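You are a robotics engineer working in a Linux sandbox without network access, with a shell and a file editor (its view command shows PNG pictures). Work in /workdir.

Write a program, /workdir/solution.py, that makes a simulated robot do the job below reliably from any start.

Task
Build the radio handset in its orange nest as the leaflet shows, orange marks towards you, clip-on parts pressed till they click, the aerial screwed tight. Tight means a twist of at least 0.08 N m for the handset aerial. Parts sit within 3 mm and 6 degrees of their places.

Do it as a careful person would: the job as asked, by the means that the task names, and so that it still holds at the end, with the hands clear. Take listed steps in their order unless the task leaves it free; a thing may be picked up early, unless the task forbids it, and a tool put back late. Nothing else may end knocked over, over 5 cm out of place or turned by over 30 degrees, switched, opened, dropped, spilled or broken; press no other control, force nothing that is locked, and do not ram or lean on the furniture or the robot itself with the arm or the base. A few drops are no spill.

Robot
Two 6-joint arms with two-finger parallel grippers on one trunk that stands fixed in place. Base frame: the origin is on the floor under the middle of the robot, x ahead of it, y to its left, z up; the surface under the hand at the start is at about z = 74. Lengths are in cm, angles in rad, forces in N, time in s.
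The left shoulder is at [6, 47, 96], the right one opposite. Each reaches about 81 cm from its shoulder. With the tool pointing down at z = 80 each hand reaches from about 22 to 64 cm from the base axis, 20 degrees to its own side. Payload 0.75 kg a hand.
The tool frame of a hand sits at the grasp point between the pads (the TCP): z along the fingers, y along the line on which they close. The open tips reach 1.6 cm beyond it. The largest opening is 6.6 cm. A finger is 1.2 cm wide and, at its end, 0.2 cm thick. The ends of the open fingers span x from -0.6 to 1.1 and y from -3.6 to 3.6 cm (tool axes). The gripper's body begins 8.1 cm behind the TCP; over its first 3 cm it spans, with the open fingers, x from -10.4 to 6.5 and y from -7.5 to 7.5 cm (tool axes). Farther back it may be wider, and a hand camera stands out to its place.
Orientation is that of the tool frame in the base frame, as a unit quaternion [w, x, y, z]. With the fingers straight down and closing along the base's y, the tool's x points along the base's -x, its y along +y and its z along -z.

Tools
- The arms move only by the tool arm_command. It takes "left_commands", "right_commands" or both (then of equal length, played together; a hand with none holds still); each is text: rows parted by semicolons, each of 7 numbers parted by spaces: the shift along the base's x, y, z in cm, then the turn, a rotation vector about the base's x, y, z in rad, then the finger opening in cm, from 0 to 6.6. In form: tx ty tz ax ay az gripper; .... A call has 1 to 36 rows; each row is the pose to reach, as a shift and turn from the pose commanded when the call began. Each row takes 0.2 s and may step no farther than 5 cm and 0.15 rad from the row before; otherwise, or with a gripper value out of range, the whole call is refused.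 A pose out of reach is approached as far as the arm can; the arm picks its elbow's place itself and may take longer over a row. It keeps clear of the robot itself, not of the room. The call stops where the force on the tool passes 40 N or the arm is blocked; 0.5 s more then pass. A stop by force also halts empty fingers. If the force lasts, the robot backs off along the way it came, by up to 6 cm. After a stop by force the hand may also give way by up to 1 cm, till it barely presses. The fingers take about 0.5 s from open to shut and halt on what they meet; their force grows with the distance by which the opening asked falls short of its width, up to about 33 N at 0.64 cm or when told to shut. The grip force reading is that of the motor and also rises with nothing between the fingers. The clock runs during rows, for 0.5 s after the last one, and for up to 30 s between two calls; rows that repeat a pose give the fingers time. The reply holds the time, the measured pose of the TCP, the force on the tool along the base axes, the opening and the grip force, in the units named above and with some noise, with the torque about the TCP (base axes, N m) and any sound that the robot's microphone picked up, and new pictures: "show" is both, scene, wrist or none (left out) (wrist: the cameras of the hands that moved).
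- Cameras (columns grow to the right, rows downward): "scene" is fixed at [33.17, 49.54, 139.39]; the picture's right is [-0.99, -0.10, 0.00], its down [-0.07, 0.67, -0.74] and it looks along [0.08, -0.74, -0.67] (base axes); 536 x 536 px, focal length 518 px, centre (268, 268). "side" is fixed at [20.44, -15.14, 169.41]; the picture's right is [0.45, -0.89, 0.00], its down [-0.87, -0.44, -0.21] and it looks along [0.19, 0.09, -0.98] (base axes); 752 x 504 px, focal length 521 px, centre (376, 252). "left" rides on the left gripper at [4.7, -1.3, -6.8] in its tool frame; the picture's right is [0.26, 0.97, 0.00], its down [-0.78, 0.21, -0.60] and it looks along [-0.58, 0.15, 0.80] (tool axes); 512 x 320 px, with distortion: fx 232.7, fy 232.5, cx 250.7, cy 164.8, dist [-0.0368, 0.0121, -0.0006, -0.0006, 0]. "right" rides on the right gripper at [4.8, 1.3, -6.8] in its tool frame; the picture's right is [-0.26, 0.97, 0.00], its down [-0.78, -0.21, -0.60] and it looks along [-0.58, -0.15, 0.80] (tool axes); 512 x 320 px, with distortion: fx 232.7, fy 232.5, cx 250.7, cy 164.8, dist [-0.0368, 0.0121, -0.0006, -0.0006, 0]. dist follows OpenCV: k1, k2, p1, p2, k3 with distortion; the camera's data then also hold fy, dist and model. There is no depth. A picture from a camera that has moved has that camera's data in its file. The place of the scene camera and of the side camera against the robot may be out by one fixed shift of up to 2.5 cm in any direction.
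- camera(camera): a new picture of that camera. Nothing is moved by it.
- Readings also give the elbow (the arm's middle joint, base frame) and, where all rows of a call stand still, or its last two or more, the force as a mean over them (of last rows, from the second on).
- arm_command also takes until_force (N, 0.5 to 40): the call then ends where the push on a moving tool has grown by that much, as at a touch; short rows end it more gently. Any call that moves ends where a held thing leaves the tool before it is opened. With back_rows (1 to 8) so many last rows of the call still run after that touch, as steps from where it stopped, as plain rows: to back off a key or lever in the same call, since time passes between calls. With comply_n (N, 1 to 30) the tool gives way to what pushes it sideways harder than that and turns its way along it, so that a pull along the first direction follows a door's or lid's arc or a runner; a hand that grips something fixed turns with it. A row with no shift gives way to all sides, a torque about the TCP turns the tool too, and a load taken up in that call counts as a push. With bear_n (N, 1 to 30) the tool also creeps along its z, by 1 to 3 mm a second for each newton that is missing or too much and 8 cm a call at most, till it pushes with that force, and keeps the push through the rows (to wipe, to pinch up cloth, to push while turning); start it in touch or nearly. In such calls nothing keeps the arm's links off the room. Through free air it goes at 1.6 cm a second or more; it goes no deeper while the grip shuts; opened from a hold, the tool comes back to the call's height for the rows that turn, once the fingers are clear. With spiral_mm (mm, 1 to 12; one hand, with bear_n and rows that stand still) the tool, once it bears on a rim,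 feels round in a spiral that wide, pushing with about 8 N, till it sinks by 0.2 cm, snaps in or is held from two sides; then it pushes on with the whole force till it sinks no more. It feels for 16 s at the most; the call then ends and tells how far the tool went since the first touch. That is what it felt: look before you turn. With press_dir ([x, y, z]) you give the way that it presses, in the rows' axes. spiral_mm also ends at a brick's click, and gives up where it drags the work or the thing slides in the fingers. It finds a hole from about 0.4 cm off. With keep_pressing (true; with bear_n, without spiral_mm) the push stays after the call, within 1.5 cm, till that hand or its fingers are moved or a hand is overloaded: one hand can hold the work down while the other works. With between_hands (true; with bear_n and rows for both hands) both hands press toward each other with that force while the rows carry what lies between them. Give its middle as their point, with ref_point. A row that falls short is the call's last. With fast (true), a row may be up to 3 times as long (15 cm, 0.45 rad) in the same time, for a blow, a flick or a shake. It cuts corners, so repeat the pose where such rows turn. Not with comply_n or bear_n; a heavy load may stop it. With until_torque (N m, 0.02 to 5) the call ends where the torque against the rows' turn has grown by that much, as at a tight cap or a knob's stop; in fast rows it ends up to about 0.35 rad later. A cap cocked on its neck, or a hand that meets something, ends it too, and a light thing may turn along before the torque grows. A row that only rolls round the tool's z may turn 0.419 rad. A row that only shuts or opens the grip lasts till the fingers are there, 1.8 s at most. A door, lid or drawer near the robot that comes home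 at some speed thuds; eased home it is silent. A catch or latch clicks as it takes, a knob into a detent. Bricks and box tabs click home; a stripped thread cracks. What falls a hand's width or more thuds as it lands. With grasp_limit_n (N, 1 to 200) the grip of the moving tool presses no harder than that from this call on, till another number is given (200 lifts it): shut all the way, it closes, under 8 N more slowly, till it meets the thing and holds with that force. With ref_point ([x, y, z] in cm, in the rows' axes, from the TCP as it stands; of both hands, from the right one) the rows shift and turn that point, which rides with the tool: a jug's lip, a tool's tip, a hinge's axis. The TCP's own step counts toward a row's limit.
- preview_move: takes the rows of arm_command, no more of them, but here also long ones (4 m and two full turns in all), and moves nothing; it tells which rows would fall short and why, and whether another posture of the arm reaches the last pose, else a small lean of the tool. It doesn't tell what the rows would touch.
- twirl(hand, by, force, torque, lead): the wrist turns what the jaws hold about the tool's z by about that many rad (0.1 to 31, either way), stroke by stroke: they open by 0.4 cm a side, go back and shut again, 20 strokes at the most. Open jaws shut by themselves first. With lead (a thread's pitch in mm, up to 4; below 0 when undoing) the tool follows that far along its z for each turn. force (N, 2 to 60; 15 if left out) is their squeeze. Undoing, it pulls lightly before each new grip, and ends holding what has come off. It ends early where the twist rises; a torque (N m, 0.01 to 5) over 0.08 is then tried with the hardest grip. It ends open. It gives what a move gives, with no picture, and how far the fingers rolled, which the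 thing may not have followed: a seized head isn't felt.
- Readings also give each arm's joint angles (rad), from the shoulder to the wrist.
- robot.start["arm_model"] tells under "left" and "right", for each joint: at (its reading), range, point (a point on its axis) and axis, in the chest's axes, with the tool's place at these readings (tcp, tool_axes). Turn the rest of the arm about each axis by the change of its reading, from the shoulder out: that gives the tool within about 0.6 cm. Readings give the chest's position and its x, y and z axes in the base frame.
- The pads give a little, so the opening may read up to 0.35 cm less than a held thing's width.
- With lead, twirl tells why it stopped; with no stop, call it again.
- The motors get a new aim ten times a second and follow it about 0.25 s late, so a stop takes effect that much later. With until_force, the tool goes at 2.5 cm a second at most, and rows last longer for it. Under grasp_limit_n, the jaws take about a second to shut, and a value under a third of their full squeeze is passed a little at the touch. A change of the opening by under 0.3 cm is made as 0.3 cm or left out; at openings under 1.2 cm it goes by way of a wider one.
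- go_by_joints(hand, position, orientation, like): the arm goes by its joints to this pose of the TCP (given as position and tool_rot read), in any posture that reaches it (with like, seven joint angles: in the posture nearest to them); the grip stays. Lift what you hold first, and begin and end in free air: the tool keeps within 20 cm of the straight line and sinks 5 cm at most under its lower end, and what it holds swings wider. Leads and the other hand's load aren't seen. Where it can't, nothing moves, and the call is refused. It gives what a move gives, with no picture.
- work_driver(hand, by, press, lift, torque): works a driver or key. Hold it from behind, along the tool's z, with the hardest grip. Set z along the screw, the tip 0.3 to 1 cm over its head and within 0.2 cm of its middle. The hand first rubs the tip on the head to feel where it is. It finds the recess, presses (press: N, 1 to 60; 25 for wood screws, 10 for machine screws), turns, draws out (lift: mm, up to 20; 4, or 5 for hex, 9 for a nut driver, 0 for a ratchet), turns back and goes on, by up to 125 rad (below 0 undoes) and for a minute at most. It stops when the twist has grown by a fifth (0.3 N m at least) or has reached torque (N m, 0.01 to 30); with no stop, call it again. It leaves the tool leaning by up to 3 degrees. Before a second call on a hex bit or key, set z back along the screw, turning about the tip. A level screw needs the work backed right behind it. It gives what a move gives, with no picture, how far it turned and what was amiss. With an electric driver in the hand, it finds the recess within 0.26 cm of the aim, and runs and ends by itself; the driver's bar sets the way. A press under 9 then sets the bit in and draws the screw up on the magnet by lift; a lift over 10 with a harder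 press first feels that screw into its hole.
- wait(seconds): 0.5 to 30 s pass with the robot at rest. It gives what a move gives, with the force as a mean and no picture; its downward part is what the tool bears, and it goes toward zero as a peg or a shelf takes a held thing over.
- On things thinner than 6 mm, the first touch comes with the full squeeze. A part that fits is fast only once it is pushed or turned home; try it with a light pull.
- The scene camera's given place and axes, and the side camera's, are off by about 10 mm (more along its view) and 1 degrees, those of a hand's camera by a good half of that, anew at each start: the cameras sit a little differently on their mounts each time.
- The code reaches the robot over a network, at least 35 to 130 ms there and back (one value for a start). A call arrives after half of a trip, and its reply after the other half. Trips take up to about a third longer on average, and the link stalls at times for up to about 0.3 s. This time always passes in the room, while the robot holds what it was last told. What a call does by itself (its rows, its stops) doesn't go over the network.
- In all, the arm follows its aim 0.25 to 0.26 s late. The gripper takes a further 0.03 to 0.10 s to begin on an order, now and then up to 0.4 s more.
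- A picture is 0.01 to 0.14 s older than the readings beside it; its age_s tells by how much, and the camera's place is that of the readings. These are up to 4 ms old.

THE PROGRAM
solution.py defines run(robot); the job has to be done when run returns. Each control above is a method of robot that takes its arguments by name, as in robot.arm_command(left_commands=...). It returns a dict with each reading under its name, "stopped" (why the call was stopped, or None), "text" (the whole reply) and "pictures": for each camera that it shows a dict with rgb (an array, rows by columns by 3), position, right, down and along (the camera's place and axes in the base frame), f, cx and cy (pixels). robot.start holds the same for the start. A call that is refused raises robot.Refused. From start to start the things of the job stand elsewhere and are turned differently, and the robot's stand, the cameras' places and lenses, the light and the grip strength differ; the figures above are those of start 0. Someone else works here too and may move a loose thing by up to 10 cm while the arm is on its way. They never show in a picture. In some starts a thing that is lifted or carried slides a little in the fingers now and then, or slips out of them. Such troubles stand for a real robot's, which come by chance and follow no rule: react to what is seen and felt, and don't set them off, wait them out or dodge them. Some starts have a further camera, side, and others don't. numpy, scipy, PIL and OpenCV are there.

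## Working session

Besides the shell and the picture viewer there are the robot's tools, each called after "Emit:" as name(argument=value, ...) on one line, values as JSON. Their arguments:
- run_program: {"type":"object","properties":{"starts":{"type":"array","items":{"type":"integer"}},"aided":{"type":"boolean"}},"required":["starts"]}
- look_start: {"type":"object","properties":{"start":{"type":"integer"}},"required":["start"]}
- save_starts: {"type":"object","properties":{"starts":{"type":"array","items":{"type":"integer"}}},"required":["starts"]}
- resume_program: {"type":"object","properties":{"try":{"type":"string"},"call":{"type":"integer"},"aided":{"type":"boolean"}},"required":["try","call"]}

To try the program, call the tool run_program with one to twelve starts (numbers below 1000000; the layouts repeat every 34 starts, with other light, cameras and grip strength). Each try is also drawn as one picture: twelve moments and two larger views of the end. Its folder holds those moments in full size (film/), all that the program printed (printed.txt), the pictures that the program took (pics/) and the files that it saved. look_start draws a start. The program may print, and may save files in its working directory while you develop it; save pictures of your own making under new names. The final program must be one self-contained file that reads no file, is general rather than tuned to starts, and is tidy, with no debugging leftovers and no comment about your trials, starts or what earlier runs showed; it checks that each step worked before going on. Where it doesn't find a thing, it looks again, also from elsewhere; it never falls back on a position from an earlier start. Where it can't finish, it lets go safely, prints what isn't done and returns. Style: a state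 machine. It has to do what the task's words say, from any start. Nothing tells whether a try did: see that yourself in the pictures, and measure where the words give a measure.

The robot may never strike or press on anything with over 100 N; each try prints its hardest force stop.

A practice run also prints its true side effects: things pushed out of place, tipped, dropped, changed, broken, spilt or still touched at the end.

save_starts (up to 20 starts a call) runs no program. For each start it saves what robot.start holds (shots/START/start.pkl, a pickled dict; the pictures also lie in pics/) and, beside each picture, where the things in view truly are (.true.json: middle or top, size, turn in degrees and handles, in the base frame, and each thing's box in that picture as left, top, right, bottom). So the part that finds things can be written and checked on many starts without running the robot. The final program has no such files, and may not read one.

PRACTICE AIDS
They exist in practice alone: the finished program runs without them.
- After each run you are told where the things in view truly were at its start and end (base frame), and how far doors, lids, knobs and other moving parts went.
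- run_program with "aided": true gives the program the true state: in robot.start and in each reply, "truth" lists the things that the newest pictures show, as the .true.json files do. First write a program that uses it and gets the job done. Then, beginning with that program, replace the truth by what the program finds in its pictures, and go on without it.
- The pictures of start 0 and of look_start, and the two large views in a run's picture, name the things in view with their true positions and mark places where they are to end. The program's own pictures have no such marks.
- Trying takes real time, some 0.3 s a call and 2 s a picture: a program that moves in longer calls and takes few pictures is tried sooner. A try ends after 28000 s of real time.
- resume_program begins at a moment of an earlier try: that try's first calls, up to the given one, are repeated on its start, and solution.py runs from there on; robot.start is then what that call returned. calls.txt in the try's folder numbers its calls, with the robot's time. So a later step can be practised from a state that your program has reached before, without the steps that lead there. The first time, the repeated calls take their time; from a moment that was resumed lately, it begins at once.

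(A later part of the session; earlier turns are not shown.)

```bash
cd /workdir && cat src/20_parts.py src/60_scene.py
```

```text
# ---------------------------------------------------------------- the kit
# A part's own axes: x to the user's right, -y towards the user, z up from its underside.

NEST_TOP, CASE_FLOOR, CASE_TOP, BOARD_TOP, COVER_TOP, SHAFT_TOP = 0.5, 0.32, 1.1, 1.18, 3.18, 2.6
STICK_X, STUD, LENS_PIN, BUTTON_PIN, SOCKET = 4.2, (0, 1.5), (-1.3, -1.4), (1.1, -1.3), (0, 1.1)
UPRIGHT, ON_SIDE, ON_EDGE, UPSIDE_DOWN = np.eye(3), turn(np.pi / 2 * X), turn(np.pi / 2 * Y), turn(np.pi * X)
ON_ENDS = ON_EDGE.T, ON_EDGE
ROUND, THREAD = 24, 6 * np.pi
FULL_SQUEEZE = 200.0


def nest_shape():
    shape = Shape().box((-9.15, 9.15), (-4.35, 4.35), (0, NEST_TOP), 'orange')
    fence = (NEST_TOP, NEST_TOP + 0.27)
    for i in (-1, 1):
        shape.box((i * 7.05, i * 7.44), (-3.35, 3.35), fence, 'plain', 0.6)
        for j in (-1, 1):
            shape.box((i * 4.56, i * 7.05), (j * 2.95, j * 3.35), fence, 'plain', 0.6)
            shape.disc(i * 8.51, j * 3.7, NEST_TOP, 0.28, 'screw')
    return shape.dot('orange', Z, *product((-8, 0, 8), (-2, 2), [NEST_TOP]))


def marked(shape, half, low, high):
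    outline = [(-half, -2.91, low), (half, -2.91, low), (half, -2.91, high), (-half, -2.91, high)]
    return shape.patch(outline, -Y, 'orange').dot('orange', -Y, *product((-1, 0, 1), [-2.91], [(low + high) / 2]))


def case_shape():
    floor, top = CASE_FLOOR, CASE_TOP
    shape = Shape().outline((-7, 7), (-2.9, 2.9), (0, top), 'dark').box((-4.72, 4.72), (-2.9, 2.9), (0, floor), None)
    shape.box((-4.72, 4.72), (-2.63, 2.63), (floor, top), 'plain', hollow=True)
    shape.rim(0, 0, 2.45, 1.34, 0.22, (floor, floor + 0.27), 'plain', 0.6)
    for k in (-1, 1):
        shape.box((k * 4.72, k * 7), (-2.9, 2.9), (0, top), None).box((-4.72, 4.72), (k * 2.63, k * 2.9), (floor, top), None)
        shape.box((k * 6.5, k * 6.66), (-2.56, 2.56), (top, top + 0.34), 'plain')
        shape.lathe(k * 5.62, 1.1, [(0.29, top), (0.29, top + 0.33)], 'light')
        shape.dot('light', Z, (k * 5.62, 1.1, top + 0.33)).dot('dark', Z, (k * 5.62, -1.1, top), (k * 3.7, 0, floor))
    return marked(shape.dot('dark', Y, *product((-1, 0, 1), [2.9], [0.7])), 2.02, 0.38, 1.06)


def battery_shape():
    shape = Shape().box((-2.34, 2.06), (-1.25, 1.25), (0.07, 1.66), 'orange', 0.5)
    terminals = Shape().lathe(-0.85, 0.62, [(0.35, 2.03), (0.35, 2.4)], 'plain').lathe(-0.85, -0.62, [(0.27, 2.03), (0.27, 2.4)], 'plain')
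    shape.add(terminals, frame(ON_EDGE)).dot('orange', Z, *product((-2, 1.7), (-0.9, 0.9), [1.67]))
    return shape.dot('orange', -X, *product([-2.4], (-0.62, 0.62), [0.85])).dot('orange', -Z, (0, 0, 0.03)).dot(
        'orange', Y, (0, 1.27, 0.85)).dot('orange', -Y, (0, -1.27, 0.85))


def board_shape():
    top = BOARD_TOP
    shape = Shape().box((-6.4, 6.4), (-2.3, 2.3), (top - 0.16, top), 'green')
    for k, paint in ((-1, 'blue'), (1, 'yellow')):
        shape.rim(k * STICK_X, 0, 1.365, 1.365, 0.195, (top, top + 0.29), paint)
        shape.box((k * 4.84, k * 6.4), (-2.25, 2.25), (0, top - 0.16), 'plain').disc(k * 5.62, 1.1, 0, 0.31, 'dark', -Z)
        shape.dot('dark', -Z, (k * 5.62, 1.1, 0)).dot('light', -Z, (k * 5.62, -1.1, 0)).dot('green', -Z, (k * 2, 0, top - 0.16))
        shape.dot(paint, Z, *product((k * STICK_X - 1.45, k * STICK_X + 1.45), (-1.45, 1.45), [top + 0.27]))
    shape.rim(*SOCKET, 0.675, 0.42, 0.22, (top, top + 0.33), 'dark')
    shape.lathe(*BUTTON_PIN, [(0.3, top), (0.3, top + 0.28)], 'dark')
    return shape.dot('green', Z, *product((-STICK_X, -1.8, 1.8, STICK_X), (-0.5, 0.5), [top]))


def crystal_shape():
    """A mirror-like can with rounded edges: only the flats that face the eye stand out, the broad ones soonest."""
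    shape, outer, flat = Shape().box((-0.63, 0.63), (-0.38, 0.38), (0.02, 1.38), None), (0.65, 0.4, 0.7), (0.57, 0.32, 0.595)
    for axis, side in product(range(3), (-1, 1)):
        normal, u, v = side * np.eye(3)[axis], *(np.eye(3)[k] * flat[k] for k in (axis - 1, axis - 2))
        shape.patch(0.7 * Z + outer[axis] * normal + [u + v, u - v, -u - v, v - u], normal, 'plain', 0.2 if axis == 1 else 0.4)
    return shape


def stick_shape(paint):
    shape = Shape().box((-1.29, 1.29), (-1.29, 1.29), (0, 1.26), paint, 0.6).lathe(0, 0, [(0.93, 1.26), (0.5, 1.94)], 'dark', 0.5)
    shape.lathe(0, 0, [(0.46, 1.94), (0.46, SHAFT_TOP)], 'plain', 0.5).lathe(0, 0, [(0.3, SHAFT_TOP), (0.3, 3.06)], 'plain', 0.5)
    for out in (X, Y, -X, -Y):
        shape.dot(paint, out, 1.3 * out + 0.6 * Z).dot('dark', unit(out + 0.5 * Z), 0.73 * out + 1.6 * Z)
    return shape.dot(paint, -Z, (0, 0, 0))


def cover_shape():
    top, ceiling = COVER_TOP, COVER_TOP - 0.28
    shape = Shape().outline((-7, 7), (-2.9, 2.9), (0, top), 'plain').box((-7, 7), (-2.9, 2.9), (ceiling, top), None)
    shape.rim(0, 0, 6.72, 2.62, 0.28, (0, top), None)
    shape.add(Shape().box((-6.72, 6.72), (-2.62, 2.62), (-ceiling, 0), 'plain', hollow=True), frame(UPSIDE_DOWN))
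    for x, y, radius in ((-STICK_X, 0, 1.075), (STICK_X, 0, 1.075), (*BUTTON_PIN, 0.7)):
        shape.disc(x, y, top, radius, 'dark').dot('dark', Z, (x, y, top)).disc(x, y, ceiling, radius, 'plain', -Z)
    shape.lathe(*LENS_PIN, [(0.29, top), (0.29, top + 0.3)], 'dark').lathe(*STUD, [(0.2, top), (0.2, top + 0.8)], 'plain')
    shape.dot('light', Z, (-1.1, 1.3, top), (1.3, 1.4, top), (-6.2, 0, top), (6.2, 0, top))
    return marked(shape, 1.78, 0.04, 0.66)


def knob_shape(profile, paint, bore):
    radius, height = profile[0][0], profile[-1][1]
    shape = Shape().lathe(0, 0, profile, paint, 0).disc(0, 0, 0, bore, 'dark', -Z)
    for out in (X, Y, -X, -Y):
        shape.dot(paint, out, radius * out + 0.4 * height * Z)
        shape.dot(paint, Z, 0.1 * out + height * Z)
    return shape


def aerial_shape():
    shape = Shape().lathe(0, 0, [(0.97, 0), (0.97, 1.92), (0.28, 2.62)], 'dark', 0)
    shape.lathe(0, 0, [(0.28, 2.62), (0.28, 8.14)], 'dark', 0).lathe(0, 0, [(0.39, 8.14), (0.39, 8.85)], 'dark', 0)
    for out in (X, Y, -X, -Y):
        shape.dot('dark', out, 0.95 * out + Z, 0.28 * out + 5 * Z, 0.37 * out + 8.5 * Z)
    return shape.dot('dark', Z, 8.95 * Z)


@dataclass
class Hold:
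    """Two opposite faces to pinch: the axis that joins them, the box between them, and points to pinch at.

    A hold that is not firm only serves to shift the part; one with yaws may be turned so about the upright through it.
    """
    axis: int
    spans: tuple
    points: list
    cost: float = 0.0
    squeeze: float = FULL_SQUEEZE
    firm: bool = True
    yaws: tuple = (0.0,)


class Body:
    """A rigid thing that looks alike in so many turns, with its pose on its carrier: the floor (None), the nest or a hand."""

    def __init__(self, name, shape, symmetry, rests):
        self.name, self.shape, self.symmetry, self.rests = name, shape, symmetry, rests
        self.carrier = self.local = None
        self.fitted = False
        self.faint = self.ends_alike = name == 'crystal'
        self.clear_share = 0.7 if self.faint else 0.58

    @property
    def known(self):
        return self.local is not None

    @property
    def pose(self):
        return self.local if self.carrier is None else self.carrier.pose @ self.local

    @property
    def middle(self):
        return apply(self.pose, self.shape.centre)

    def correct(self, step):
        if self.known:
            self.local = nudge(self.local, step)

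    def about_middle(self, rotation):
        return frame(rotation, self.shape.centre - rotation @ self.shape.centre)

    def turns(self, count=None):
        """The changes of pose that make no difference, as far as is known."""
        turns = [frame(turn(angle * Z)) for angle in np.linspace(0, 2 * np.pi, count or self.symmetry, endpoint=False)]
        return np.array(turns + [self.about_middle(UPSIDE_DOWN) @ pose for pose in turns if self.ends_alike])

    def looks(self):
        """The changes of pose that a camera cannot tell."""
        if self.name == 'crystal':
            return np.array([self.about_middle(turn(k * np.pi / 2 * Y) @ side) for k in range(4) for side in (UPRIGHT, UPSIDE_DOWN)])
        return self.turns(360 if self.symmetry == ROUND else None)

    def nearest(self, pose, like, by_looks=False):
        """Of the poses that are the same as this one, that which is turned least from like."""
        poses = pose @ (self.looks() if by_looks or self.symmetry == ROUND else self.turns())
        return poses[np.einsum('nij,ij->n', poses[:, :3, :3], like[:3, :3]).argmax()]

    def alike(self, pose, other):
        step = gap(self.nearest(pose, other, by_looks=True), other)
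        return np.linalg.norm(step[:3]) < 0.2 and np.linalg.norm(step[3:]) < 0.8

    def resting(self, rotation, place):
        """The pose with this rotation in which the thing stands on a point."""
        offset = rotation @ self.shape.centre
        offset[2] = (self.shape.hull @ rotation[2]).min()
        return frame(rotation, place - offset)


class Part(Body):
    """A part of the kit. It meets its host from entry above its seat on; its joint is loose, a clip or a thread.

    A part with slack can slide so far from its seat along its own x. Falls are further ways to rest, once it has been lost.
    """

    def __init__(self, name, shape, host, seat, entry, symmetry, rests, holds, joint='clip', slack=0.0, falls=()):
        super().__init__(name, shape, symmetry, rests)
        self.host, self.seat, self.entry, self.holds, self.joint, self.slack = host, seat, entry, holds, joint, slack
        self.falls, self.last_seen, self.merit, self.turned, self.mishaps = falls, None, 0.0, 0.0, []
        self.sure = self.doubted = self.caught = False

    def stands(self, pose):
        """The ways to lay the part down on its way from this pose. One that has fallen over is turned back by way of its end."""
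        return self.rests[:2] + tuple(rest for rest in self.falls if pose[2, 2] < 0.7 and abs(rest[2, 0]) > 0.99)

    def stands_on_its_head(self):
        """The crystal's ends look alike, but only one clicks in: the one that is down now is known to be the other."""
        self.local, self.ends_alike = self.local @ self.about_middle(UPSIDE_DOWN if self.pose[2, 2] > 0 else UPRIGHT), False


def kit():
    """The parts in the leaflet's order."""
    ledge = NEST_TOP + CASE_TOP
    deck, roof = ledge + BOARD_TOP, ledge + COVER_TOP
    tumbling = (UPRIGHT, ON_SIDE, UPSIDE_DOWN)

    def along(xs, z):
        return [(x, 0, z) for x in xs]

    def round_hold(radius, low, high, x=0.0, y=0.0, **more):
        return Hold(1, ((x - 0.25, x + 0.25), (y - radius, y + radius), (low, high)),
                    [(x, y, z) for z in np.linspace(low, high, int((high - low) / 0.35) + 2)[1:-1]], **more)

    def end_hold(half, length):
        return Hold(2, ((-half, half), (-half, half), (0, length)), along((0,), length / 2), 4.0, firm=False)

    def stick(paint, x):
        return Part(f'{paint} stick', stick_shape(paint), 'board', shift(x, 0, deck), 0.4, 4, (ON_SIDE, UPRIGHT),
                    [Hold(1, ((-1.3, 1.3), (-1.3, 1.3), (0, 1.25)), along((0,), 0.6) + along((-0.5, 0, 0.5), 0.9)),
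                     end_hold(0.3, 3.06)], falls=(turn(0.51 * X) @ ON_SIDE,))

    def cap(paint, x):
        return Part(f'{paint} cap', knob_shape([(0.88, 0), (0.88, 1.13), (0.76, 1.36)], paint, 0.35), f'{paint} stick',
                    shift(x, 0, deck + SHAFT_TOP), 0.46, ROUND, tumbling, [round_hold(0.9, 0, 1.2), end_hold(0.55, 1.36)])

    return [
        Part('case', case_shape(), 'nest', shift(0, 0, NEST_TOP), 0.3, 1, (UPRIGHT,),
             [Hold(1, ((-7, 7), (-2.9, 2.9), (0, CASE_TOP)), along((-3, -1.5, 0, 1.5, 3), 0.6))], 'loose',
             falls=(UPSIDE_DOWN, *ON_ENDS)),
        Part('battery', battery_shape(), 'case', shift(-0.05, 0, NEST_TOP + CASE_FLOOR + 0.05), 0.3, 1, (UPRIGHT, ON_SIDE),
             [Hold(1, ((-2.4, 2.0), (-1.3, 1.3), (0.1, 1.6)), along((-1, 0, 1), 0.9)),
              Hold(0, ((-2.4, 2.4), (-1.0, 1.0), (0.5, 1.2)), along((0,), 0.85), 3.0, firm=False),
              Hold(2, ((-2.4, 2.0), (-1.2, 1.2), (0, 1.7)), along((0,), 0.85), 1.0)], 'loose', 0.4,
             falls=(UPSIDE_DOWN, ON_SIDE.T, ON_ENDS[0])),
        Part('board', board_shape(), 'case', shift(0, 0, ledge), 0.4, 1, (UPRIGHT,),
             [Hold(1, ((-6.4, 6.4), (-2.3, 2.3), (0.85, 1.4)), along((-3, -1.5, 0, 1.5, 3), 1.13))], falls=(UPSIDE_DOWN, *ON_ENDS)),
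        Part('crystal', crystal_shape(), 'board', shift(*SOCKET, deck), 0.4, 2, (ON_SIDE, UPRIGHT),
             [Hold(0, ((-0.65, 0.65), (-0.4, 0.4), (0, 1.4)), along((0,), 0.7) + along((0,), 1.0)),
              Hold(1, ((-0.65, 0.65), (-0.4, 0.4), (0, 1.4)), along((0,), 0.7) + along((0,), 1.0)),
              Hold(2, ((-0.65, 0.65), (-0.4, 0.4), (0, 1.4)), along((0,), 0.7))]),
        Part('button', knob_shape([(0.585, 0), (0.585, 2.26), (0.43, 2.48)], 'green', 0.38), 'board', shift(*BUTTON_PIN, deck),
             0.4, ROUND, (ON_SIDE, UPRIGHT, UPSIDE_DOWN), [round_hold(0.6, 0, 2.2), end_hold(0.35, 2.48)]),
        stick('blue', -STICK_X), stick('yellow', STICK_X),
        Part('cover', cover_shape(), 'board', shift(0, 0, ledge), 0.4, 1, (UPRIGHT,),
             [Hold(1, ((-7, 7), (-2.9, 2.9), (0, COVER_TOP)), along((-5, -3, -1.5, 0, 1.5, 3, 5), 2.0), squeeze=11.0),
              Hold(2, ((-7, 7), (-2.9, 2.9), (0, COVER_TOP)), list(product((-2, 2), (-1.8, 1.8), [1.6])), 1.0, 15.0, firm=False),
              round_hold(0.2, COVER_TOP, COVER_TOP + 0.8, *STUD, cost=5.0, firm=False, yaws=np.radians(range(0, 180, 30)))],
             falls=(turn(-0.17 * X) @ UPSIDE_DOWN, ON_SIDE, ON_SIDE.T, *ON_ENDS)),
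        Part('aerial', aerial_shape(), 'cover', shift(*STUD, roof), 0.8, ROUND, (UPRIGHT, ON_SIDE),
             [round_hold(0.95, 0, 1.95), round_hold(0.28, 3.2, 5.0, cost=3.0, firm=False)], 'thread'),
        Part('lens', knob_shape([(0.585, 0), (0.585, 0.85), (0.48, 1.13), (0.2, 1.33)], 'red', 0.35), 'cover', shift(*LENS_PIN, roof),
             0.4, ROUND, tumbling, [round_hold(0.6, 0, 1.0), end_hold(0.3, 1.33)]),
        cap('blue', -STICK_X), cap('yellow', STICK_X)]
# ---------------------------------------------------------------- keeping track of things

TABLE = 74.0


def spreads(pose, axes, turns, shifts, about=(0, 0, 0)):
    return np.linalg.inv(firmness(pose, axes, turns, shifts, about))


def silhouette(view, shape, pose):
    return cv2.convexHull(np.round(view.project(apply(pose, shape.hull))).astype(np.int32))


def pixel_doubt(view, shape, pose, cov):
    """By how many pixels the shape's corners may be out."""
    corners = shape.hull[::1 + len(shape.hull) // 8]
    seen = apply(pose, corners)
    moves = [view.project(apply(nudge(pose, 0.01 * step), corners)) - view.project(seen) for step in np.linalg.cholesky(cov).T]
    return 100 * np.sqrt(np.square(moves).sum(axis=(0, 2)).mean() / 2)


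class Scene:
    """The nest and the parts, as the hands' cameras have shown them."""

    def __init__(self, belief):
        self.belief = belief
        self.nest, self.parts = Body('nest', nest_shape(), 2, (UPRIGHT,)), kit()
        self.nest.fitted = True
        self.named = {body.name: body for body in (self.nest, *self.parts)}

    @property
    def level(self):
        return self.nest.pose[2, 3] if self.nest.known else TABLE

    def others(self, view, body):
        return [other for other in self.named.values()
                if other is not body and other.known and other.carrier in (None, self.nest, view.hand)]

    def screens(self, view, body, pose):
        """The things that may hide some of a body at this pose in the camera's axes."""
        x, y, w, h = cv2.boundingRect(silhouette(view, body.shape, pose))
        found = []
        for other in self.others(view, body):
            place = view.sees(other)
            a, b, c, d = cv2.boundingRect(silhouette(view, other.shape, place))
            if apply(place, other.shape.hull)[:, 2].min() > 0.5 and a < x + w and x < a + c and b < y + h and y < b + d:
                found.append((other.shape, place))
        return found

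    def fit_near(self, view, body, pose, cov, screens):
        """The best match near a pose that is known this well."""
        firm, doubt = np.linalg.inv(cov), pixel_doubt(view, body.shape, pose, cov)
        starts = [pose]
        if doubt > 1.5:
            centre = apply(pose, body.shape.centre)
            along = centre @ pose[:3, :3]
            scale = np.sqrt(along @ cov[3:, 3:] @ along) / (centre @ centre)
            vague = scale * np.ptp(silhouette(view, body.shape, pose), axis=0).max() > 3
            starts += [slide_search(view, body.shape, shift(*(k * scale * centre)) @ pose, 3 * doubt + 2, screens)[1]
                       for k in ((-1.4, 0, 1.4) if vague else (0,))]
        reaches = (10, 7, 5, 3, 2, 1.5, 1.5)[np.searchsorted([-8, -5, -1.5], -doubt):]
        return max((refine(view, body.shape, start, pose, firm, screens, reaches) for start in starts), key=lambda m: m.count)

    def match(self, view, body):
        """The best match where a body is thought to be; None if too little of it shows."""
        pose = view.sees(body)
        if apply(pose, body.shape.centre)[2] < 3:
            return None
        screens = self.screens(view, body, pose)
        if len(visible_edges(view, body.shape, pose, screens).index) < 16:
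            return None
        return self.fit_near(view, body, pose, self.belief.spread(view, body), screens)

    def loosen(self, view, body, amount):
        """Allows for the body to have moved: in the fingers, on the table or, if it is fixed, as the arm's play makes it seem."""
        if body.carrier is view.hand:
            view.hand.may_have_slid(amount)
        elif body.fitted:
            self.belief.loosen(view.hand.calibration, np.diag(np.r_[[0] * 12, amount * Calibration.PLAY, [0] * 6] ** 2))
        else:
            cov = spreads(body.pose, np.eye(3), (0.002, 0.002, 0.04), (0.13, 0.13, 0.02), body.shape.centre)
            self.belief.loosen(body, amount ** 2 * cov)

    def match_freely(self, view, body, match):
        """A clearly better match that is found by doubting what is known, or else this one."""
        known = self.belief.cov.copy()
        self.loosen(view, body, 3.0)
        freer = self.match(view, body)
        if freer.share > max(body.clear_share + 0.04, match.share + 0.15) and freer.count > 18:
            return freer
        self.belief.cov = known
        return match

    def take_in(self, view, only=None):
        """Learns from all that is near in a view, the fixed and the clearest first; gives the share of each thing's edges that showed."""
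        near = [body for body in ([only] if only else self.others(view, None))
                if np.ptp(body.shape.hull, axis=0).max() > 0.065 * np.linalg.norm(body.middle - view.pose[:3, 3])]
        for body in near:
            if body.carrier is self.nest and not body.fitted:
                self.loosen(view, body, 0.2)
        matches = {body: match for body in near if (match := self.match(view, body))}
        order = sorted(matches, key=lambda body: -(1 + 2 * body.fitted) * matches[body].count * matches[body].share ** 2)
        anchored = False
        for body in order:
            match = matches[body] if body is order[0] or body.carrier is view.hand else self.match(view, body)
            if match and match.share < body.clear_share and not (body.faint or body.fitted and anchored):
                match = self.match_freely(view, body, match)
            if not match:
                continue
            matches[body] = match
            if match.share > (0.4 if body.carrier is view.hand else body.clear_share):
                self.belief.absorb(view, body, match)
                anchored |= body.fitted
            elif match.share > 0.4 and not body.fitted:
                body.correct(gap(view.sees(body), match.pose))
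        return {body: matches[body].share for body in order}

    def put(self, part, carrier, pose, cov):
        part.carrier, part.local = carrier, inverse(carrier.pose) @ pose
        self.belief.reset(part, cov)

    def lay(self, part, pose, place=0.3, yaw=0.08):
        """The part rests on the table at about this pose."""
        ups = np.vstack([np.eye(3), -np.eye(3), *(rest[2] @ part.turns()[:, :3, :3] for rest in part.falls)])
        rotation = aligning(pose[:3, :3] @ ups[(ups @ pose[2, :3]).argmax()], Z) @ pose[:3, :3]
        pose = part.resting(rotation, apply(pose, part.shape.centre) * [1, 1, 0] + self.level * Z)
        self.put(part, self.nest, pose, spreads(pose, np.eye(3), (0.005, 0.005, yaw), (place, place, 0.05), part.shape.centre))

    def lose(self, part):
        if part.known:
            part.last_seen = part.middle
        part.carrier = part.local = None
        part.fitted = part.sure = part.doubted = part.caught = False
        part.ends_alike, part.turned = part.name == 'crystal', 0.0

    def seat_of(self, part):
        """Where the part belongs, by where its host is."""
        host = self.named[part.host]
        if host is self.nest or not host.fitted:
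            return self.nest.pose @ part.seat
        level = host.nearest(host.local, np.eye(4))
        return self.nest.pose @ shift(*(level[:3, 3] - host.seat[:3, 3])) @ spun(part.seat, heading(level), host.seat[:3, 3])

    @property
    def deck(self):
        """The height of the handset's top face over the table."""
        tops = (('cover', COVER_TOP), ('board', BOARD_TOP), ('case', CASE_FLOOR))
        return next((self.named[name].seat[2, 3] + top for name, top in tops if self.named[name].fitted), NEST_TOP)

    @property
    def exposed(self):
        """The fitted parts that show from above."""
        lid = max((k for k, part in enumerate(self.parts) if part.fitted and part.name in ('board', 'cover')), default=0)
        return [part for k, part in enumerate(self.parts) if part.fitted and (k >= lid or part.name == 'button')]

    def offset(self, part):
        """By how much the part is turned and shifted from its seat."""
        return gap(part.nearest(self.seat_of(part), part.pose), part.pose)

    def relief(self, without=(), fitted=()):
        """All things but some and those in a hand, with some taken to be at their seats already."""
        lying = [body for body in self.named.values() if body.known and body.carrier in (None, self.nest)]
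        things = [(body.shape, self.seat_of(body) if body in fitted else body.pose) for body in lying if body not in without]
        places = [(part.middle if part.known else part.last_seen, part) for part in self.parts]
        return Relief(self.nest.pose[:3, 3], things, [(place, np.ptp(part.shape.hull, axis=0)[:2].max() / 2 + 2)
                                                      for place, part in places if place is not None])
```

```bash
cd /workdir && cat src/68_look.py src/70_work.py
```

```text
# ---------------------------------------------------------------- looking round


class Looker:
    """Moves the hands' cameras to where they see what is needed."""

    # Where the left camera stands to see the nest, and the bearing of the picture's top; the right one mirrors it.
    NEST_VIEWS = (((-3, 5, 29), -np.pi / 2), ((0, 12, 26), 0.0), ((-16, 9, 25), np.pi))

    def __init__(self, robot):
        self.belief = Belief()
        self.scene = Scene(self.belief)
        self.finder = Finder(self.scene)
        self.hands = {side: Hand(robot, side, self.belief) for side in SIDES}
        self.parked, self.false_leads = set(), []
        self.last_view, self.last_share = None, 0.0

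    def park(self, side):
        hand = self.hands[side]
        if side not in self.parked:
            if self.scene.nest.known:
                hand.travel(hand.parking, self.scene.relief())
            else:
                hand.swing(hand.joints_for(hand.parking))
            self.parked.add(side)

    def use(self, side):
        """One hand, with the other out of its way."""
        self.park('right' if side == 'left' else 'left')
        self.parked.discard(side)
        return self.hands[side]

    def see(self, view, body=None):
        """Takes a view in and notes the parts that are missing from it; gives the share of the body's edges that showed."""
        before = body and body.local  # DEV
        shares = self.scene.take_in(view)
        note('   see', ' '.join(f'{other.name}:{share:.2f}' for other, share in shares.items()), '|', gap(before, body.local).round(2) if body else '')
        for part, share in shares.items():
            if share < 0.2 and not part.fitted and part.carrier is self.scene.nest:
                part.doubted = True
        if view.hand.load in shares:
            view.hand.load_shares.append(shares[view.hand.load])
        self.last_view, self.last_share = view, shares.get(body, 0.0)
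        return self.last_share

    def calibrate(self, side):
        """Shows the nest to a hand's camera from several sides, seeking it first if need be; gives the views."""
        hand, nest, mirror = self.use(side), self.scene.nest, np.array([1, SIDES[side], 1])
        guesses, views, seen = cycle([(46, 0), (44, 12), (44, -12), (54, 0), (38, 0)]), [], 0
        for eye, azimuth in 3 * self.NEST_VIEWS:
            place = nest.pose[:3, 3] if nest.known else np.r_[next(guesses), TABLE]
            view = hand.swing(hand.joints_for(hand.aimed(place + mirror * eye, place, azimuth * SIDES[side])), look=True)
            views.append(view)
            seen += self.see(view, nest) > 0.58 if nest.known else self.finder.find_nest(view)
            if seen >= 2 and len(views) >= 3:
                return views
        raise Setback(f'the {side} camera does not find the nest')

    def viewpoints(self, targets, distance):
        """Hands and tool poses for seeing one of the targets, their cameras' poses, and what speaks against each."""
        relief, sides, tools, cameras, costs = self.scene.relief(), [], [], [], []
        for side, hand in self.hands.items():
            poses, cost = hand.viewpoints(targets, distance, relief)
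            sides += [side] * len(poses)
            tools.append(poses)
            cameras.append(poses @ hand.calibration.mount)
            costs.append(cost + 0.5 * (side in self.parked))
        return sides, np.vstack(tools), np.vstack(cameras), np.concatenate(costs)

    def view_from(self, side, tool):
        return self.use(side).travel(tool, self.scene.relief(), WIDEST, look=True)

    def look_over(self, region, distance, views, most=8):
        """The views, with as many new ones as it takes to show the region sharply."""
        points, lack = self.finder.lack(views, region)
        if not len(points):
            return views
        _, spaced = np.unique((points[:, :2] // 9).astype(int), axis=0, return_inverse=True)
        sides, tools, cameras, costs = self.viewpoints([points[spaced.ravel() == k].mean(axis=0) for k in np.unique(spaced)], distance)
        costs[tools[:, 2, 3] < self.scene.level + 11.5 * (not self.scene.named['aerial'].known)] = np.inf
        gains = np.zeros((len(tools), len(points)))
        for side, hand in self.hands.items():
            blank, mine = hand.blank(WIDEST), np.array(sides) == side
            seen = placed(np.linalg.inv(cameras[mine]), points)
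            gains[mine] = blank.shows(blank.project(seen), 12) * np.minimum(detail(seen), 0.8)
        chosen = []
        while len(chosen) < most and len(tools):
            worth = np.minimum(gains, lack) @ lack
            best = (worth / (4 + costs)).argmax()
            if worth[best] < (1.5 if chosen or views else 0):
                break
            chosen.append(best)
            lack = np.maximum(lack - gains[best], 0)
        views = list(views)
        for k in sorted(chosen, key=lambda k: (sides[k] in self.parked, sides[k], tools[k][0, 3])):
            views.append(self.view_from(sides[k], tools[k]))
            self.see(views[-1])
        return views

    def place(self, part, pose):
        """Takes a part to be where it has been sighted, on the table or on other things."""
        pose = part.nearest(pose, part.pose, by_looks=True) if part.known else pose
        if apply(pose, part.shape.hull)[:, 2].min() < self.scene.level + 0.4:
            self.scene.lay(part, pose)
        else:
            self.scene.put(part, self.scene.nest, pose, spreads(pose, np.eye(3), 0.05, 0.25))

    def pick_out(self, views, parts, region, base=0.0):
        """Finds what it can of the parts in the views, the plainest first."""
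        for part in sorted(parts, key=lambda part: list(TELLS).index(part.name)):
            left = region.copy()
            for _, place in filter(lambda lead: lead[0] is part, self.false_leads):
                left &= ~self.finder.region(place, 1.5)
            sighting = Sighting(np.eye(4)) if part.known else self.finder.find(views, part, left, base)
            if not part.known: note('   find', part.name, round(sighting.merit, 2), round(sighting.lead, 2), apply(sighting.pose, part.shape.centre).round(1))
            if sighting.merit > (0.3 if part.faint else 0.42):
                self.place(part, sighting.pose)

    def search_handset(self, part):
        """Looks for a part that may have been left at its seat, or have fallen on to the handset."""
        seat, views = self.scene.seat_of(part), []
        for _ in range(2):
            views.append(self.close_look(self.scene.nest, raised(self.scene.nest.pose, self.scene.deck), views))
            self.see(views[-1])
        sighting = self.finder.compare(views, part, [raised(seat, height) for height in (0, part.entry)])
        note('   at seat', round(sighting.merit, 2))
        if sighting.merit > 0.55:
            self.place(part, sighting.pose)
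        self.pick_out(views, [part], self.finder.region(self.scene.nest.middle, 8), self.scene.deck)

    def search(self, parts, attempt):
        """Looks for lost parts, first round where each was last seen, then over the whole bench."""
        views = []
        for part in parts:
            if part.last_seen is not None and not part.known:
                region = self.finder.region(part.last_seen, 10 + np.ptp(part.shape.hull, axis=0).max() / 2)
                for most in (1, 4):
                    if not part.known:
                        views = self.look_over(region, 22, views, most)
                        self.pick_out(views, [part], region)
                if not part.known and (attempt > 1 or np.linalg.norm((part.last_seen - self.scene.nest.middle)[:2]) < 12):
                    self.search_handset(part)
        if not all(part.known for part in parts):
            views = self.look_over(self.finder.region(), (22, 19, 25)[attempt % 3], views, 14)
            self.pick_out(views, parts, self.finder.region())

    def close_look(self, part, pose, avoid):
        """A view of a part at this pose, from near by and from elsewhere than the views to avoid."""
        middle = apply(pose, part.shape.centre)
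        for distance in 12.5 + 0.55 * np.ptp(part.shape.hull, axis=0).max() + np.array([0, 4, 9]):
            sides, tools, cameras, costs = self.viewpoints([middle], distance)
            if len(tools):
                break
        else:
            raise Setback(f'no camera gets near the {part.name}')
        ways = unit(cameras[:, :3, 3] - middle)
        lying = part.symmetry == ROUND and abs(pose[2, 2]) < 0.5
        costs += 4 * np.maximum(0, 0.6 - np.abs(ways @ pose[:3, 2])) if lying else 4 * np.abs(ways[:, 2] - 0.93)
        for view in avoid:
            costs += 3 * np.exp(8 * (ways @ unit(view.pose[:3, 3] - middle) - 1))
        sight = middle + ways[:, None] * np.linspace(1.5, 9, 12)[:, None]
        costs += 3 * (sight[..., 2] < self.scene.relief(without=[part]).height(sight, 0.6)).any(axis=1)
        blanks = {side: hand.blank(WIDEST) for side, hand in self.hands.items()}
        corners = placed(np.linalg.inv(cameras) @ pose, part.shape.hull)
        costs += [4 * (1 - blanks[side].shows(blanks[side].project(seen), 8).mean()) for side, seen in zip(sides, corners)]
        return self.view_from(sides[costs.argmin()], tools[costs.argmin()])

    def inspect(self, part):
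        """Makes sure, from near by, where and how a loose part lies; tells whether it is there."""
        pose, views = part.pose, []
        base = max(0.0, apply(pose, part.shape.hull)[:, 2].min() - self.scene.level)
        while len(views) < 3:
            views.append(self.close_look(part, pose, views))
            share = self.see(views[-1], part)
            sighting = self.finder.compare(views, part, [part.pose if share > 0.4 else pose])
            if sighting.merit < 0.6 or part.faint:
                found = self.finder.find(views, part, self.finder.region(part.middle, 3 + np.ptp(part.shape.hull, axis=0).max() / 2), base)
                sighting = self.finder.compare(views, part, [found.pose, sighting.pose]) if found.merit else sighting
            note('   inspect', part.name, round(share, 2), round(sighting.merit, 2), round(sighting.lead, 2), gap(pose, sighting.pose).round(2))
            if sighting.merit > 0.45 and sighting.lead > 0.13 and len(views) > part.faint or sighting.merit < 0.2:
                break
        if sighting.merit < 0.4:
            return False
        if share < 0.58 or not part.alike(sighting.pose, part.pose):
            self.place(part, sighting.pose)
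            self.scene.take_in(views[-1], part)
        part.sure, part.doubted, part.merit = True, False, sighting.merit
        return True
# ---------------------------------------------------------------- taking parts up and fitting them


def note(*words):
    print(*words)


def bell(offset, spread):
    return np.exp(-0.5 * (offset / spread) ** 2) / spread


class Seeker:
    """Where to set a part down next, given where it has been blocked and how the arm tends to miss."""

    SPAN = np.linspace(-0.4, 0.4, 41)
    PLACES = np.stack(np.meshgrid(SPAN, SPAN), -1)

    def __init__(self, doubt):
        far = np.linalg.norm(self.PLACES, axis=-1)
        self.chances = bell(far, doubt) + 0.15 * bell(far, 2.5 * doubt)
        self.drift, self.wanted = np.zeros(2), np.zeros(2)

    def aim(self):
        self.wanted = self.PLACES.reshape(-1, 2)[cv2.GaussianBlur(self.chances, (0, 0), 2.2).argmax()]
        return self.wanted - self.drift

    def landed(self, place):
        self.drift += 0.5 * np.clip(place - self.wanted, -0.2, 0.2)

    def blocked(self, place):
        self.chances *= 1 - 0.85 * np.exp(-(np.linalg.norm(self.PLACES - place, axis=-1) / 0.08) ** 4)


class Worker(Looker):
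    """What the hands can do with a part."""

    def __init__(self, robot):
        super().__init__(robot)
        self.pad_gives = []

    def reach_for(self, hand, part, move):
        """Brings the open fingers round a part, with a last look on the way; gives the tool's goal."""
        view = hand.travel(part.pose @ move.reach @ shift(z=-STANDOFF), self.scene.relief(), move.opening, look=True)
        if self.see(view, part) < 0.35:
            part.doubted = True
            raise Setback(f'the {part.name} is not where it was')
        goal, relief = part.pose @ move.reach, self.scene.relief(without=[part])
        if not np.isfinite(hand.postures(goal[None])[1] + relief.crowding(goal[None], move.grasp.width, move.opening - 0.3, 0.0)):
            raise Setback(f'there is no room to take the {part.name} so')
        hand.glide(goal @ shift(z=-0.7), 1.2)
        hand.learn(goal @ shift(z=-0.7))
        hand.glide(goal, hand.SLOW)
        hand.settle(goal, 0.15, tries=2)
        if np.linalg.norm(hand.miss(goal)) > 0.7:
            hand.arm.lost, part.sure = True, False
            raise Setback(f'the fingers do not get round the {part.name}')
        return goal

    def take(self, hand, part, move):
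        """Grips a part. The crystal's two long sides look alike; if the grip shows them swapped, it is let go again."""
        goal, grasp = self.reach_for(hand, part, move), move.grasp
        note('   miss', hand.miss(goal).round(2))
        hand.grip(0.0, grasp.hold.squeeze)
        give = grasp.width - hand.arm.width
        note('   width', hand.arm.width, 'of', grasp.width, 'miss', hand.miss(goal).round(2), hand.arm.reply[hand.side + '_gripper_force'])
        missed = not -0.2 < give < min(0.45, 0.7 * grasp.width)
        swapped = (part.name == 'crystal' and grasp.width > 1 and not missed
                   and (hand.arm.width + np.median(self.pad_gives or 0.11) > 1.35) != (grasp.width > 1.35))
        if missed or swapped:
            hand.grip(move.opening)
            if swapped:
                part.local, part.ends_alike = part.local @ part.about_middle(ON_EDGE), True
            self.scene.put(part, self.scene.nest, part.pose, spreads(part.pose, np.eye(3), 0.04, 0.15))
            part.sure = self.see(hand.glide(hand.pose @ shift(z=-STANDOFF), look=True), part) > 0.4 and swapped
            if missed:
                raise Setback(f'the fingers did not close on the {part.name}')
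            return False
        if part.name in ('case', 'battery', 'board'):
            self.pad_gives.append(give)
        pose = nudge(hand.pose, gap(hand.pose, goal) * [0, 1, 0, 1, 0, 1]) @ inverse(grasp.pose)
        self.scene.put(part, hand, pose, np.zeros((6, 6)))
        hand.load, hand.held_width, hand.load_shares = part, hand.arm.width, []
        hand.may_have_slid(1.0)
        return True

    def lift(self, hand):
        self.see(hand.glide(raised(hand.pose, 1.5), look=True), hand.load)

    def tool_for(self, hand, target, like):
        """The tool pose, nearest to like, at which the load lies at the target."""
        part = hand.load
        return part.nearest(target, like @ part.local) @ inverse(part.local)

    def let_go(self, hand, play, bearing=0.0):
        """Opens the fingers with the arm at ease, or still bearing down a little, lest it pull a clip open as it springs back."""
< truncated lines 284-315 >
...rate(self.scene.seat_of(part), relief, seat=True)
        self.put_down(hand, min(moves, key=lambda move: move.cost / 2 + min(onward.link(onward.rate(move.target, relief), seat).cost, 30)))

    def turn_over(self, hand, grasp):
        """Takes out a crystal that will not click, and lays it down to be fitted by its other end."""
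        hand.load.stands_on_its_head()
        hand.may_have_slid(1.5)
        self.see(hand.glide(raised(hand.pose, 2.5), look=True), hand.load)
        self.put_aside(hand, grasp)

    def hover(self, hand, goal):
        """The lowest pose over the goal in which hand and load are well clear of all things."""
        return raised(goal, max(0, 1.1 - self.scene.relief().headroom(goal[None], hand.points(), 0.8)[0]))

    def vantage(self, hand, goal):
        """A pose near the goal from which the camera sees the load's host, and the load against a ground that is unlike it."""
        part, view = hand.load, hand.blank(hand.arm.width)
        host, across = self.scene.named[part.host], unit(goal[:3, 1] * [1, 1, 0])
        held = visible_edges(view, part.shape, view.sees(part)).points
        choices = []
        for x, y in ((0, 0), (0, 4), (0, -4), (0, 6), (0, -6), (3, 0), (-3, 0), (5, 0), (-5, 0)):
            pose = self.hover(hand, shift(*(y * across + x * np.cross(Z, across))) @ goal)
            camera = pose @ hand.calibration.mount
            back = inverse(camera)
            screens = [(body.shape, back @ (pose @ body.local if body is part else body.pose))
                       for body in self.scene.others(view, host) if body is part or body.fitted]
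            worth = min(len(visible_edges(view, host.shape, back @ host.pose, screens).index), 200)
            if part.name == 'button' and len(held):
                eye, points = apply(inverse(host.pose), camera[:3, 3]), apply(inverse(host.pose) @ pose @ part.local, held)
                worth -= 150 * host.shape.hides(eye, eye + 4 * (points - eye)).mean()
            choices.append((worth - 8 * np.linalg.norm((pose - goal)[:3, 3]) - 20 * hand.postures(pose[None], 0)[1][0], pose))
        return max(choices, key=lambda choice: choice[0])[1]

    def line_up(self, hand, move):
        """Looks at the load and its host, and brings the load to just over its seat."""
        part = hand.load

        def above():
            return raised(self.tool_for(hand, self.scene.seat_of(part) @ shift(x=part.slack / 2), move.drop), part.entry + 0.85)

        spot = self.vantage(hand, above())
        note('   vantage', (spot - above())[:3, 3].round(1))
        view = hand.travel(spot, self.scene.relief(), look=True)
        hand.may_have_slid(0.6)
        self.see(view, part)
        hover = self.hover(hand, above())
        if np.linalg.norm((hover - hand.pose)[:2, 3]) > 1:
            over = line(hand.pose, hover, 12)
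            top = max(self.hover(hand, pose)[2, 3] for pose in over)
            way = [over[0], *(raised(pose, top - pose[2, 3]) for pose in over), hover]
            self.see(hand.run(hand.joints_along(way), 1.5, look=True), part)
        height = hand.miss(above())[2]
        if height > 1:
            hand.glide(self.hover(hand, above()))
            view = hand.glide(above(), 0.8, look=height > 2.5)
            if view:
                self.see(view, part)
        if len(hand.load_shares) > 1 and max(hand.load_shares) < 0.4 and len(part.mishaps) < 4 and not part.faint:
            raise Setback(f'the {part.name} does not lie in the fingers as it should')
        return raised(above(), -part.entry - 0.85)

    def peck(self, hand, goal, seeker):
        """Sets the load down lightly at the most promising place; gives how far from its seat it rests, and how far it slid."""
        part = hand.load
        foot = part.local[:3, 3]
        hand.land(shift(*seeker.aim()) @ raised(goal, part.entry - 0.15), 1.0)
        first = hand.miss(goal, foot)
        seeker.landed(first[:2])
        if first[2] > part.entry + 0.6 or np.linalg.norm(first[:2]) > 1.0:
            raise Setback(f'the {part.name} is held up well short of its seat')
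        hand.press(foot, 10)
        note('   peck', seeker.wanted.round(2), first.round(2), hand.miss(goal, foot).round(2), hand.arm.force, hand.arm.clicked, hand.arm.width)
        miss = hand.miss(goal, foot)
        return miss, np.linalg.norm((miss - first)[:2])

    def seek(self, hand, move):
        """Tries place after place till the load sinks in and, if it can be pressed hard enough, clicks."""
        part = hand.load
        foot = part.local[:3, 3]
        hand.arm.clicked = False
        for doubt, pecks in ((0.05, 7), (0.08, 14)):
            goal, seeker, highest = self.line_up(hand, move), Seeker(doubt), -np.inf
            if move.grasp.hold.squeeze < FULL_SQUEEZE:
                hand.grip(0.0)
            hand.held_width = hand.arm.width
            for _ in range(pecks):
                miss, slide = self.peck(hand, goal, seeker)
                highest = max(highest, min(miss[2], part.entry + 0.3))
                sunk = miss[2] < max(0.75 * part.entry, highest - 0.2)
                if part.joint == 'loose' and sunk and (miss[2] < 0.12 or np.linalg.norm(miss[:2]) < 0.15):
                    return self.take_up_slack(hand)
                if part.joint == 'thread' and sunk:
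                    part.caught = True
                    return
                if part.joint == 'clip' and (sunk and slide < 0.32 or hand.arm.clicked):
                    if self.clip(hand, goal, foot, (16, 22, 27) if part.faint else (16, 22, 28, 33), 0.3) or hand.wedged:
                        return
                    end = hand.miss(goal, foot)
                    if end[2] < (0.2 if part.faint else -0.08) and np.linalg.norm((end - miss)[:2]) < 0.4:
                        return
                seeker.blocked(miss[:2])
        raise Setback(f'the {part.name} does not go in')

    def take_up_slack(self, hand):
        """Slides a load that has slack in its pocket up to the wall at its seat."""
        part = hand.load
        if part.slack:
            hand.press(part.local[:3, 3], 7, -8 * part.pose[:3, 0])

    def clip(self, hand, goal, point, forces, most_slide=np.inf):
        """Presses ever harder till a click is heard, unless the point goes too deep or slides off, or the fingers are wedged."""
        start = hand.miss(goal, point)
        for force in forces:
            miss = hand.miss(goal, point)
            if hand.arm.clicked or hand.wedged or miss[2] < -0.35 or np.linalg.norm((miss - start)[:2]) > most_slide:
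                break
            hand.press(point, force)
            note('   press', force, hand.miss(goal, point).round(2), hand.arm.force, hand.arm.clicked)
        return hand.arm.clicked

    def sweep(self, hand, pose, axis):
        """The turns of the tool about the axis between which a stroke is to run, clockwise from above."""
        angles = np.linspace(-2, 2, 41)
        tools = np.array([spun(pose, angle, axis) for angle in angles])
        joints, cost = hand.postures(tools, 3)
        cost += 0.01 * np.abs(angles)
        cost[np.abs(joints - np.unwrap(joints, axis=0) - (joints - np.unwrap(joints, axis=0))[20]).max(axis=1) > 1] = np.inf
        cost[np.isinf(self.scene.relief().crowding(tools, hand.arm.width, hand.arm.width + 0.9))] += 10
        low = high = 20
        while high - low < 14 and min(cost[low - 1], cost[high + 1]) < max(cost[20] + 1, 2 if high - low > 6 else 9):
            low, high = (low - 1, high) if cost[low - 1] <= cost[high + 1] else (low, high + 1)
        if high - low < 3:
            raise Setback(f'the {hand.side} hand has no room to turn')
        return angles[high], angles[low]

    def screw(self, hand):
        """Runs the load down stroke by stroke, and ends with short, firm ones; tells whether it was felt to be tight.

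        Each stroke bears down, to keep the handset in its nest, and balks where the twist stops it or has grown. Jolts in the
        nest inch the battery along: the fingers shut from one side and turn drawing to the other, so that it keeps to its wall.
        """
        part, arm = hand.load, hand.arm
        pose, foot = hand.pose, part.local[:3, 3]
        axis, width, way = apply(pose, foot), arm.width, self.scene.named['case'].pose[:3, 0]
        first, last = self.sweep(hand, pose, axis)
        note('   sweep', first, last)
        start, firm, balks, trim, free = 0.0, False, 0, 0.15 * Z, []
        while part.turned < THREAD + 12:
            before, force = raised(pose, hand.miss(pose, foot)[2]), -14 * Z if firm else -8 * Z - 3 * way
            hand.press(foot, -force[2])
            arm.send(hand.orbit(before, axis, start, last, force), 0.0, until_torque=0.14 + 0.04 * balks * (part.turned < THREAD))
            reached = rotvec(hand.pose[:3, :3] @ pose[:3, :3].T)[2]
            part.turned += start - reached
            felt = np.r_[hand.miss(pose, foot)[:2], arm.reply[hand.side + '_ft_torque'][2]]
            change = felt - np.median(free[-5:], axis=0) if len(free) > 1 else np.zeros(3)
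            balked = bool(arm.reply['stopped']) or change[2] > 0.09 or part.turned > THREAD and np.linalg.norm(change[:2]) > 0.3
            note('   stroke', round(start - reached, 2), round(part.turned, 1), felt.round(2), change.round(2), hand.miss(before, foot)[2].round(2), arm.force, 'firm' * int(firm), 'balked' * int(balked))
            balks = balks + 1 if balked and firm else 0
            if balks >= (2 if part.turned > THREAD + 0.8 else 4):
                return True
            if not (firm or balked) and start - reached > 0.2:
                free.append(felt)
            firm = balked or part.turned + first - last > THREAD + 0.2
            start, aside = (min(first, last + 0.7), 0 * way) if firm else (first, 0.15 * way)
            ahead = aside + trim + 0.4 * firm * Z
            still, back = arm.aim_for(arm.joints, 0), hand.orbit(shift(*ahead) @ pose, axis + ahead, reached, start)
            arm.send([still, still, *back, back[-1]], [0.0] + [width + 0.85] * (len(back) + 2))
            trim = trim if firm else np.clip(trim - 0.4 * (hand.miss(pose, foot) - aside), -0.5, 0.6)
            note('   back', hand.miss(pose, foot).round(2))
            hand.settle(shift(*aside) @ spun(pose, start, axis), 0.2, foot, tries=4)
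            hand.grip(0.0, 25 if firm else 13)
            note('   grip', hand.miss(pose, foot).round(2))
            if abs(arm.width - width) > 0.2:
                raise Setback(f'the fingers lost the {part.name}')
        return False

    def leave(self, hand):
        """Lets go of the load where it is, and looks at it from a little higher."""
        part = hand.load
        pose = part.nearest(self.scene.seat_of(part), part.pose)
        spread = (0.005, 0.04) if hand.arm.clicked else (0.03, 0.15)
        self.let_go(hand, SEAT_PLAY, 8.0 * hand.arm.clicked)
        self.scene.put(part, self.scene.nest, pose, spreads(pose, np.eye(3), *spread))
        part.sure = False
        self.see(hand.glide(raised(hand.pose, 3.0), look=True), part)
        if hand.arm.lost:
            hand.arm.regain()
        note('   seated off', self.scene.offset(part).round(2))

    def push(self, hand, part, tries=3):
        """Presses the part down with the shut fingers till it clicks; each new try makes up for how far the last one slid."""
        spot = {'cover': (-1.6, 0.4, COVER_TOP), 'board': (-1, -0.3, BOARD_TOP)}.get(part.name)
        place = apply(part.pose, spot) if spot else np.r_[part.middle[:2], apply(part.pose, part.shape.hull)[:, 2].max()]
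        cost, goal, tip = hand.touching(place, self.scene.relief(without=[part]))
        if np.isinf(cost):
            raise Setback(f'there is no room to press on the {part.name}')
        note('   push', cost.round(1), np.degrees(np.arcsin(goal[2, 0])).round())
        hand.travel(raised(goal, 2.0), self.scene.relief(), 0.0)
        trim = np.zeros(2)
        for _ in range(tries):
            hand.land(shift(*trim) @ goal, 1.0)
            note('   landed', hand.miss(goal, tip).round(2))
            if self.clip(hand, goal, tip, (14, 21, 27, 33)) or hand.miss(goal, tip)[2] < -0.35:
                break
            trim = np.clip(trim - 0.8 * hand.miss(goal, tip)[:2], -0.3, 0.3)
        hand.glide(raised(hand.pose, 2.0))

    def sits(self, part):
        """Whether a part that has just been let go is seen at its seat, at once or at a closer look."""
        views = []
        while True:
            offset = self.scene.offset(part)
            if self.last_share > 0.4 and np.linalg.norm(offset[:3]) < 0.07 and np.linalg.norm(offset[3:] * [1, 1, 0.5]) < 0.22:
                sighting = self.finder.compare([self.last_view, *views[:-1]], part, [part.pose])
                note('   sits', round(sighting.merit, 2), round(sighting.lead, 2), part.alike(sighting.pose, part.pose))
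                if part.joint == 'thread' or sighting.lead > 0.08 or len(views) == 2:
                    return part.joint == 'thread' or sighting.lead < 0.08 or part.alike(sighting.pose, part.pose)
            if len(views) == 2:
                return False
            views.append(self.close_look(part, part.pose, views))
            self.see(views[-1], part)

    def missing(self, parts):
        """Those of these fitted parts that cannot be seen at their seats."""
        views = []
        while parts and len(views) < 4:
            views.append(self.close_look(parts[0], parts[0].pose, views))
            shares = self.scene.take_in(views[-1])
            note('   review', ' '.join(f'{other.name}:{share:.2f}' for other, share in shares.items()))
            parts = [part for part in parts if shares.get(part, 0) < 0.3]
        return parts

    def set_down(self, hand):
        """As a last resort: lowers the load on to whatever is under it and lets go."""
        if hand.holding:
            part = hand.load
            with suppress(Setback):
                hand.glide(raised(hand.pose, -self.scene.relief().headroom(hand.pose[None], hand.points(), 0.1)[0]), 0.3)
            self.scene.lose(part)
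            self.let_go(hand, PLAY)
            hand.glide(raised(hand.pose, 5.0))

    def come_free(self, hand, move):
        """After a setback: leaves the hand empty and clear of all things."""
        part = hand.load
        if part and part.caught:
            self.leave(hand)
            if self.last_share < 0.3:
                self.scene.lose(part)
        elif part and not hand.holding:
            hand.load = None
            self.scene.lose(part)
        if self.scene.nest.known and self.scene.relief().headroom(hand.pose[None], hand.points(), 1.0)[0] < 3:
            hand.glide(raised(hand.pose, 3.0))
        if hand.arm.lost:
            hand.arm.regain()
        if hand.load:
            self.put_aside(hand, move.grasp)
            part.sure = False
```

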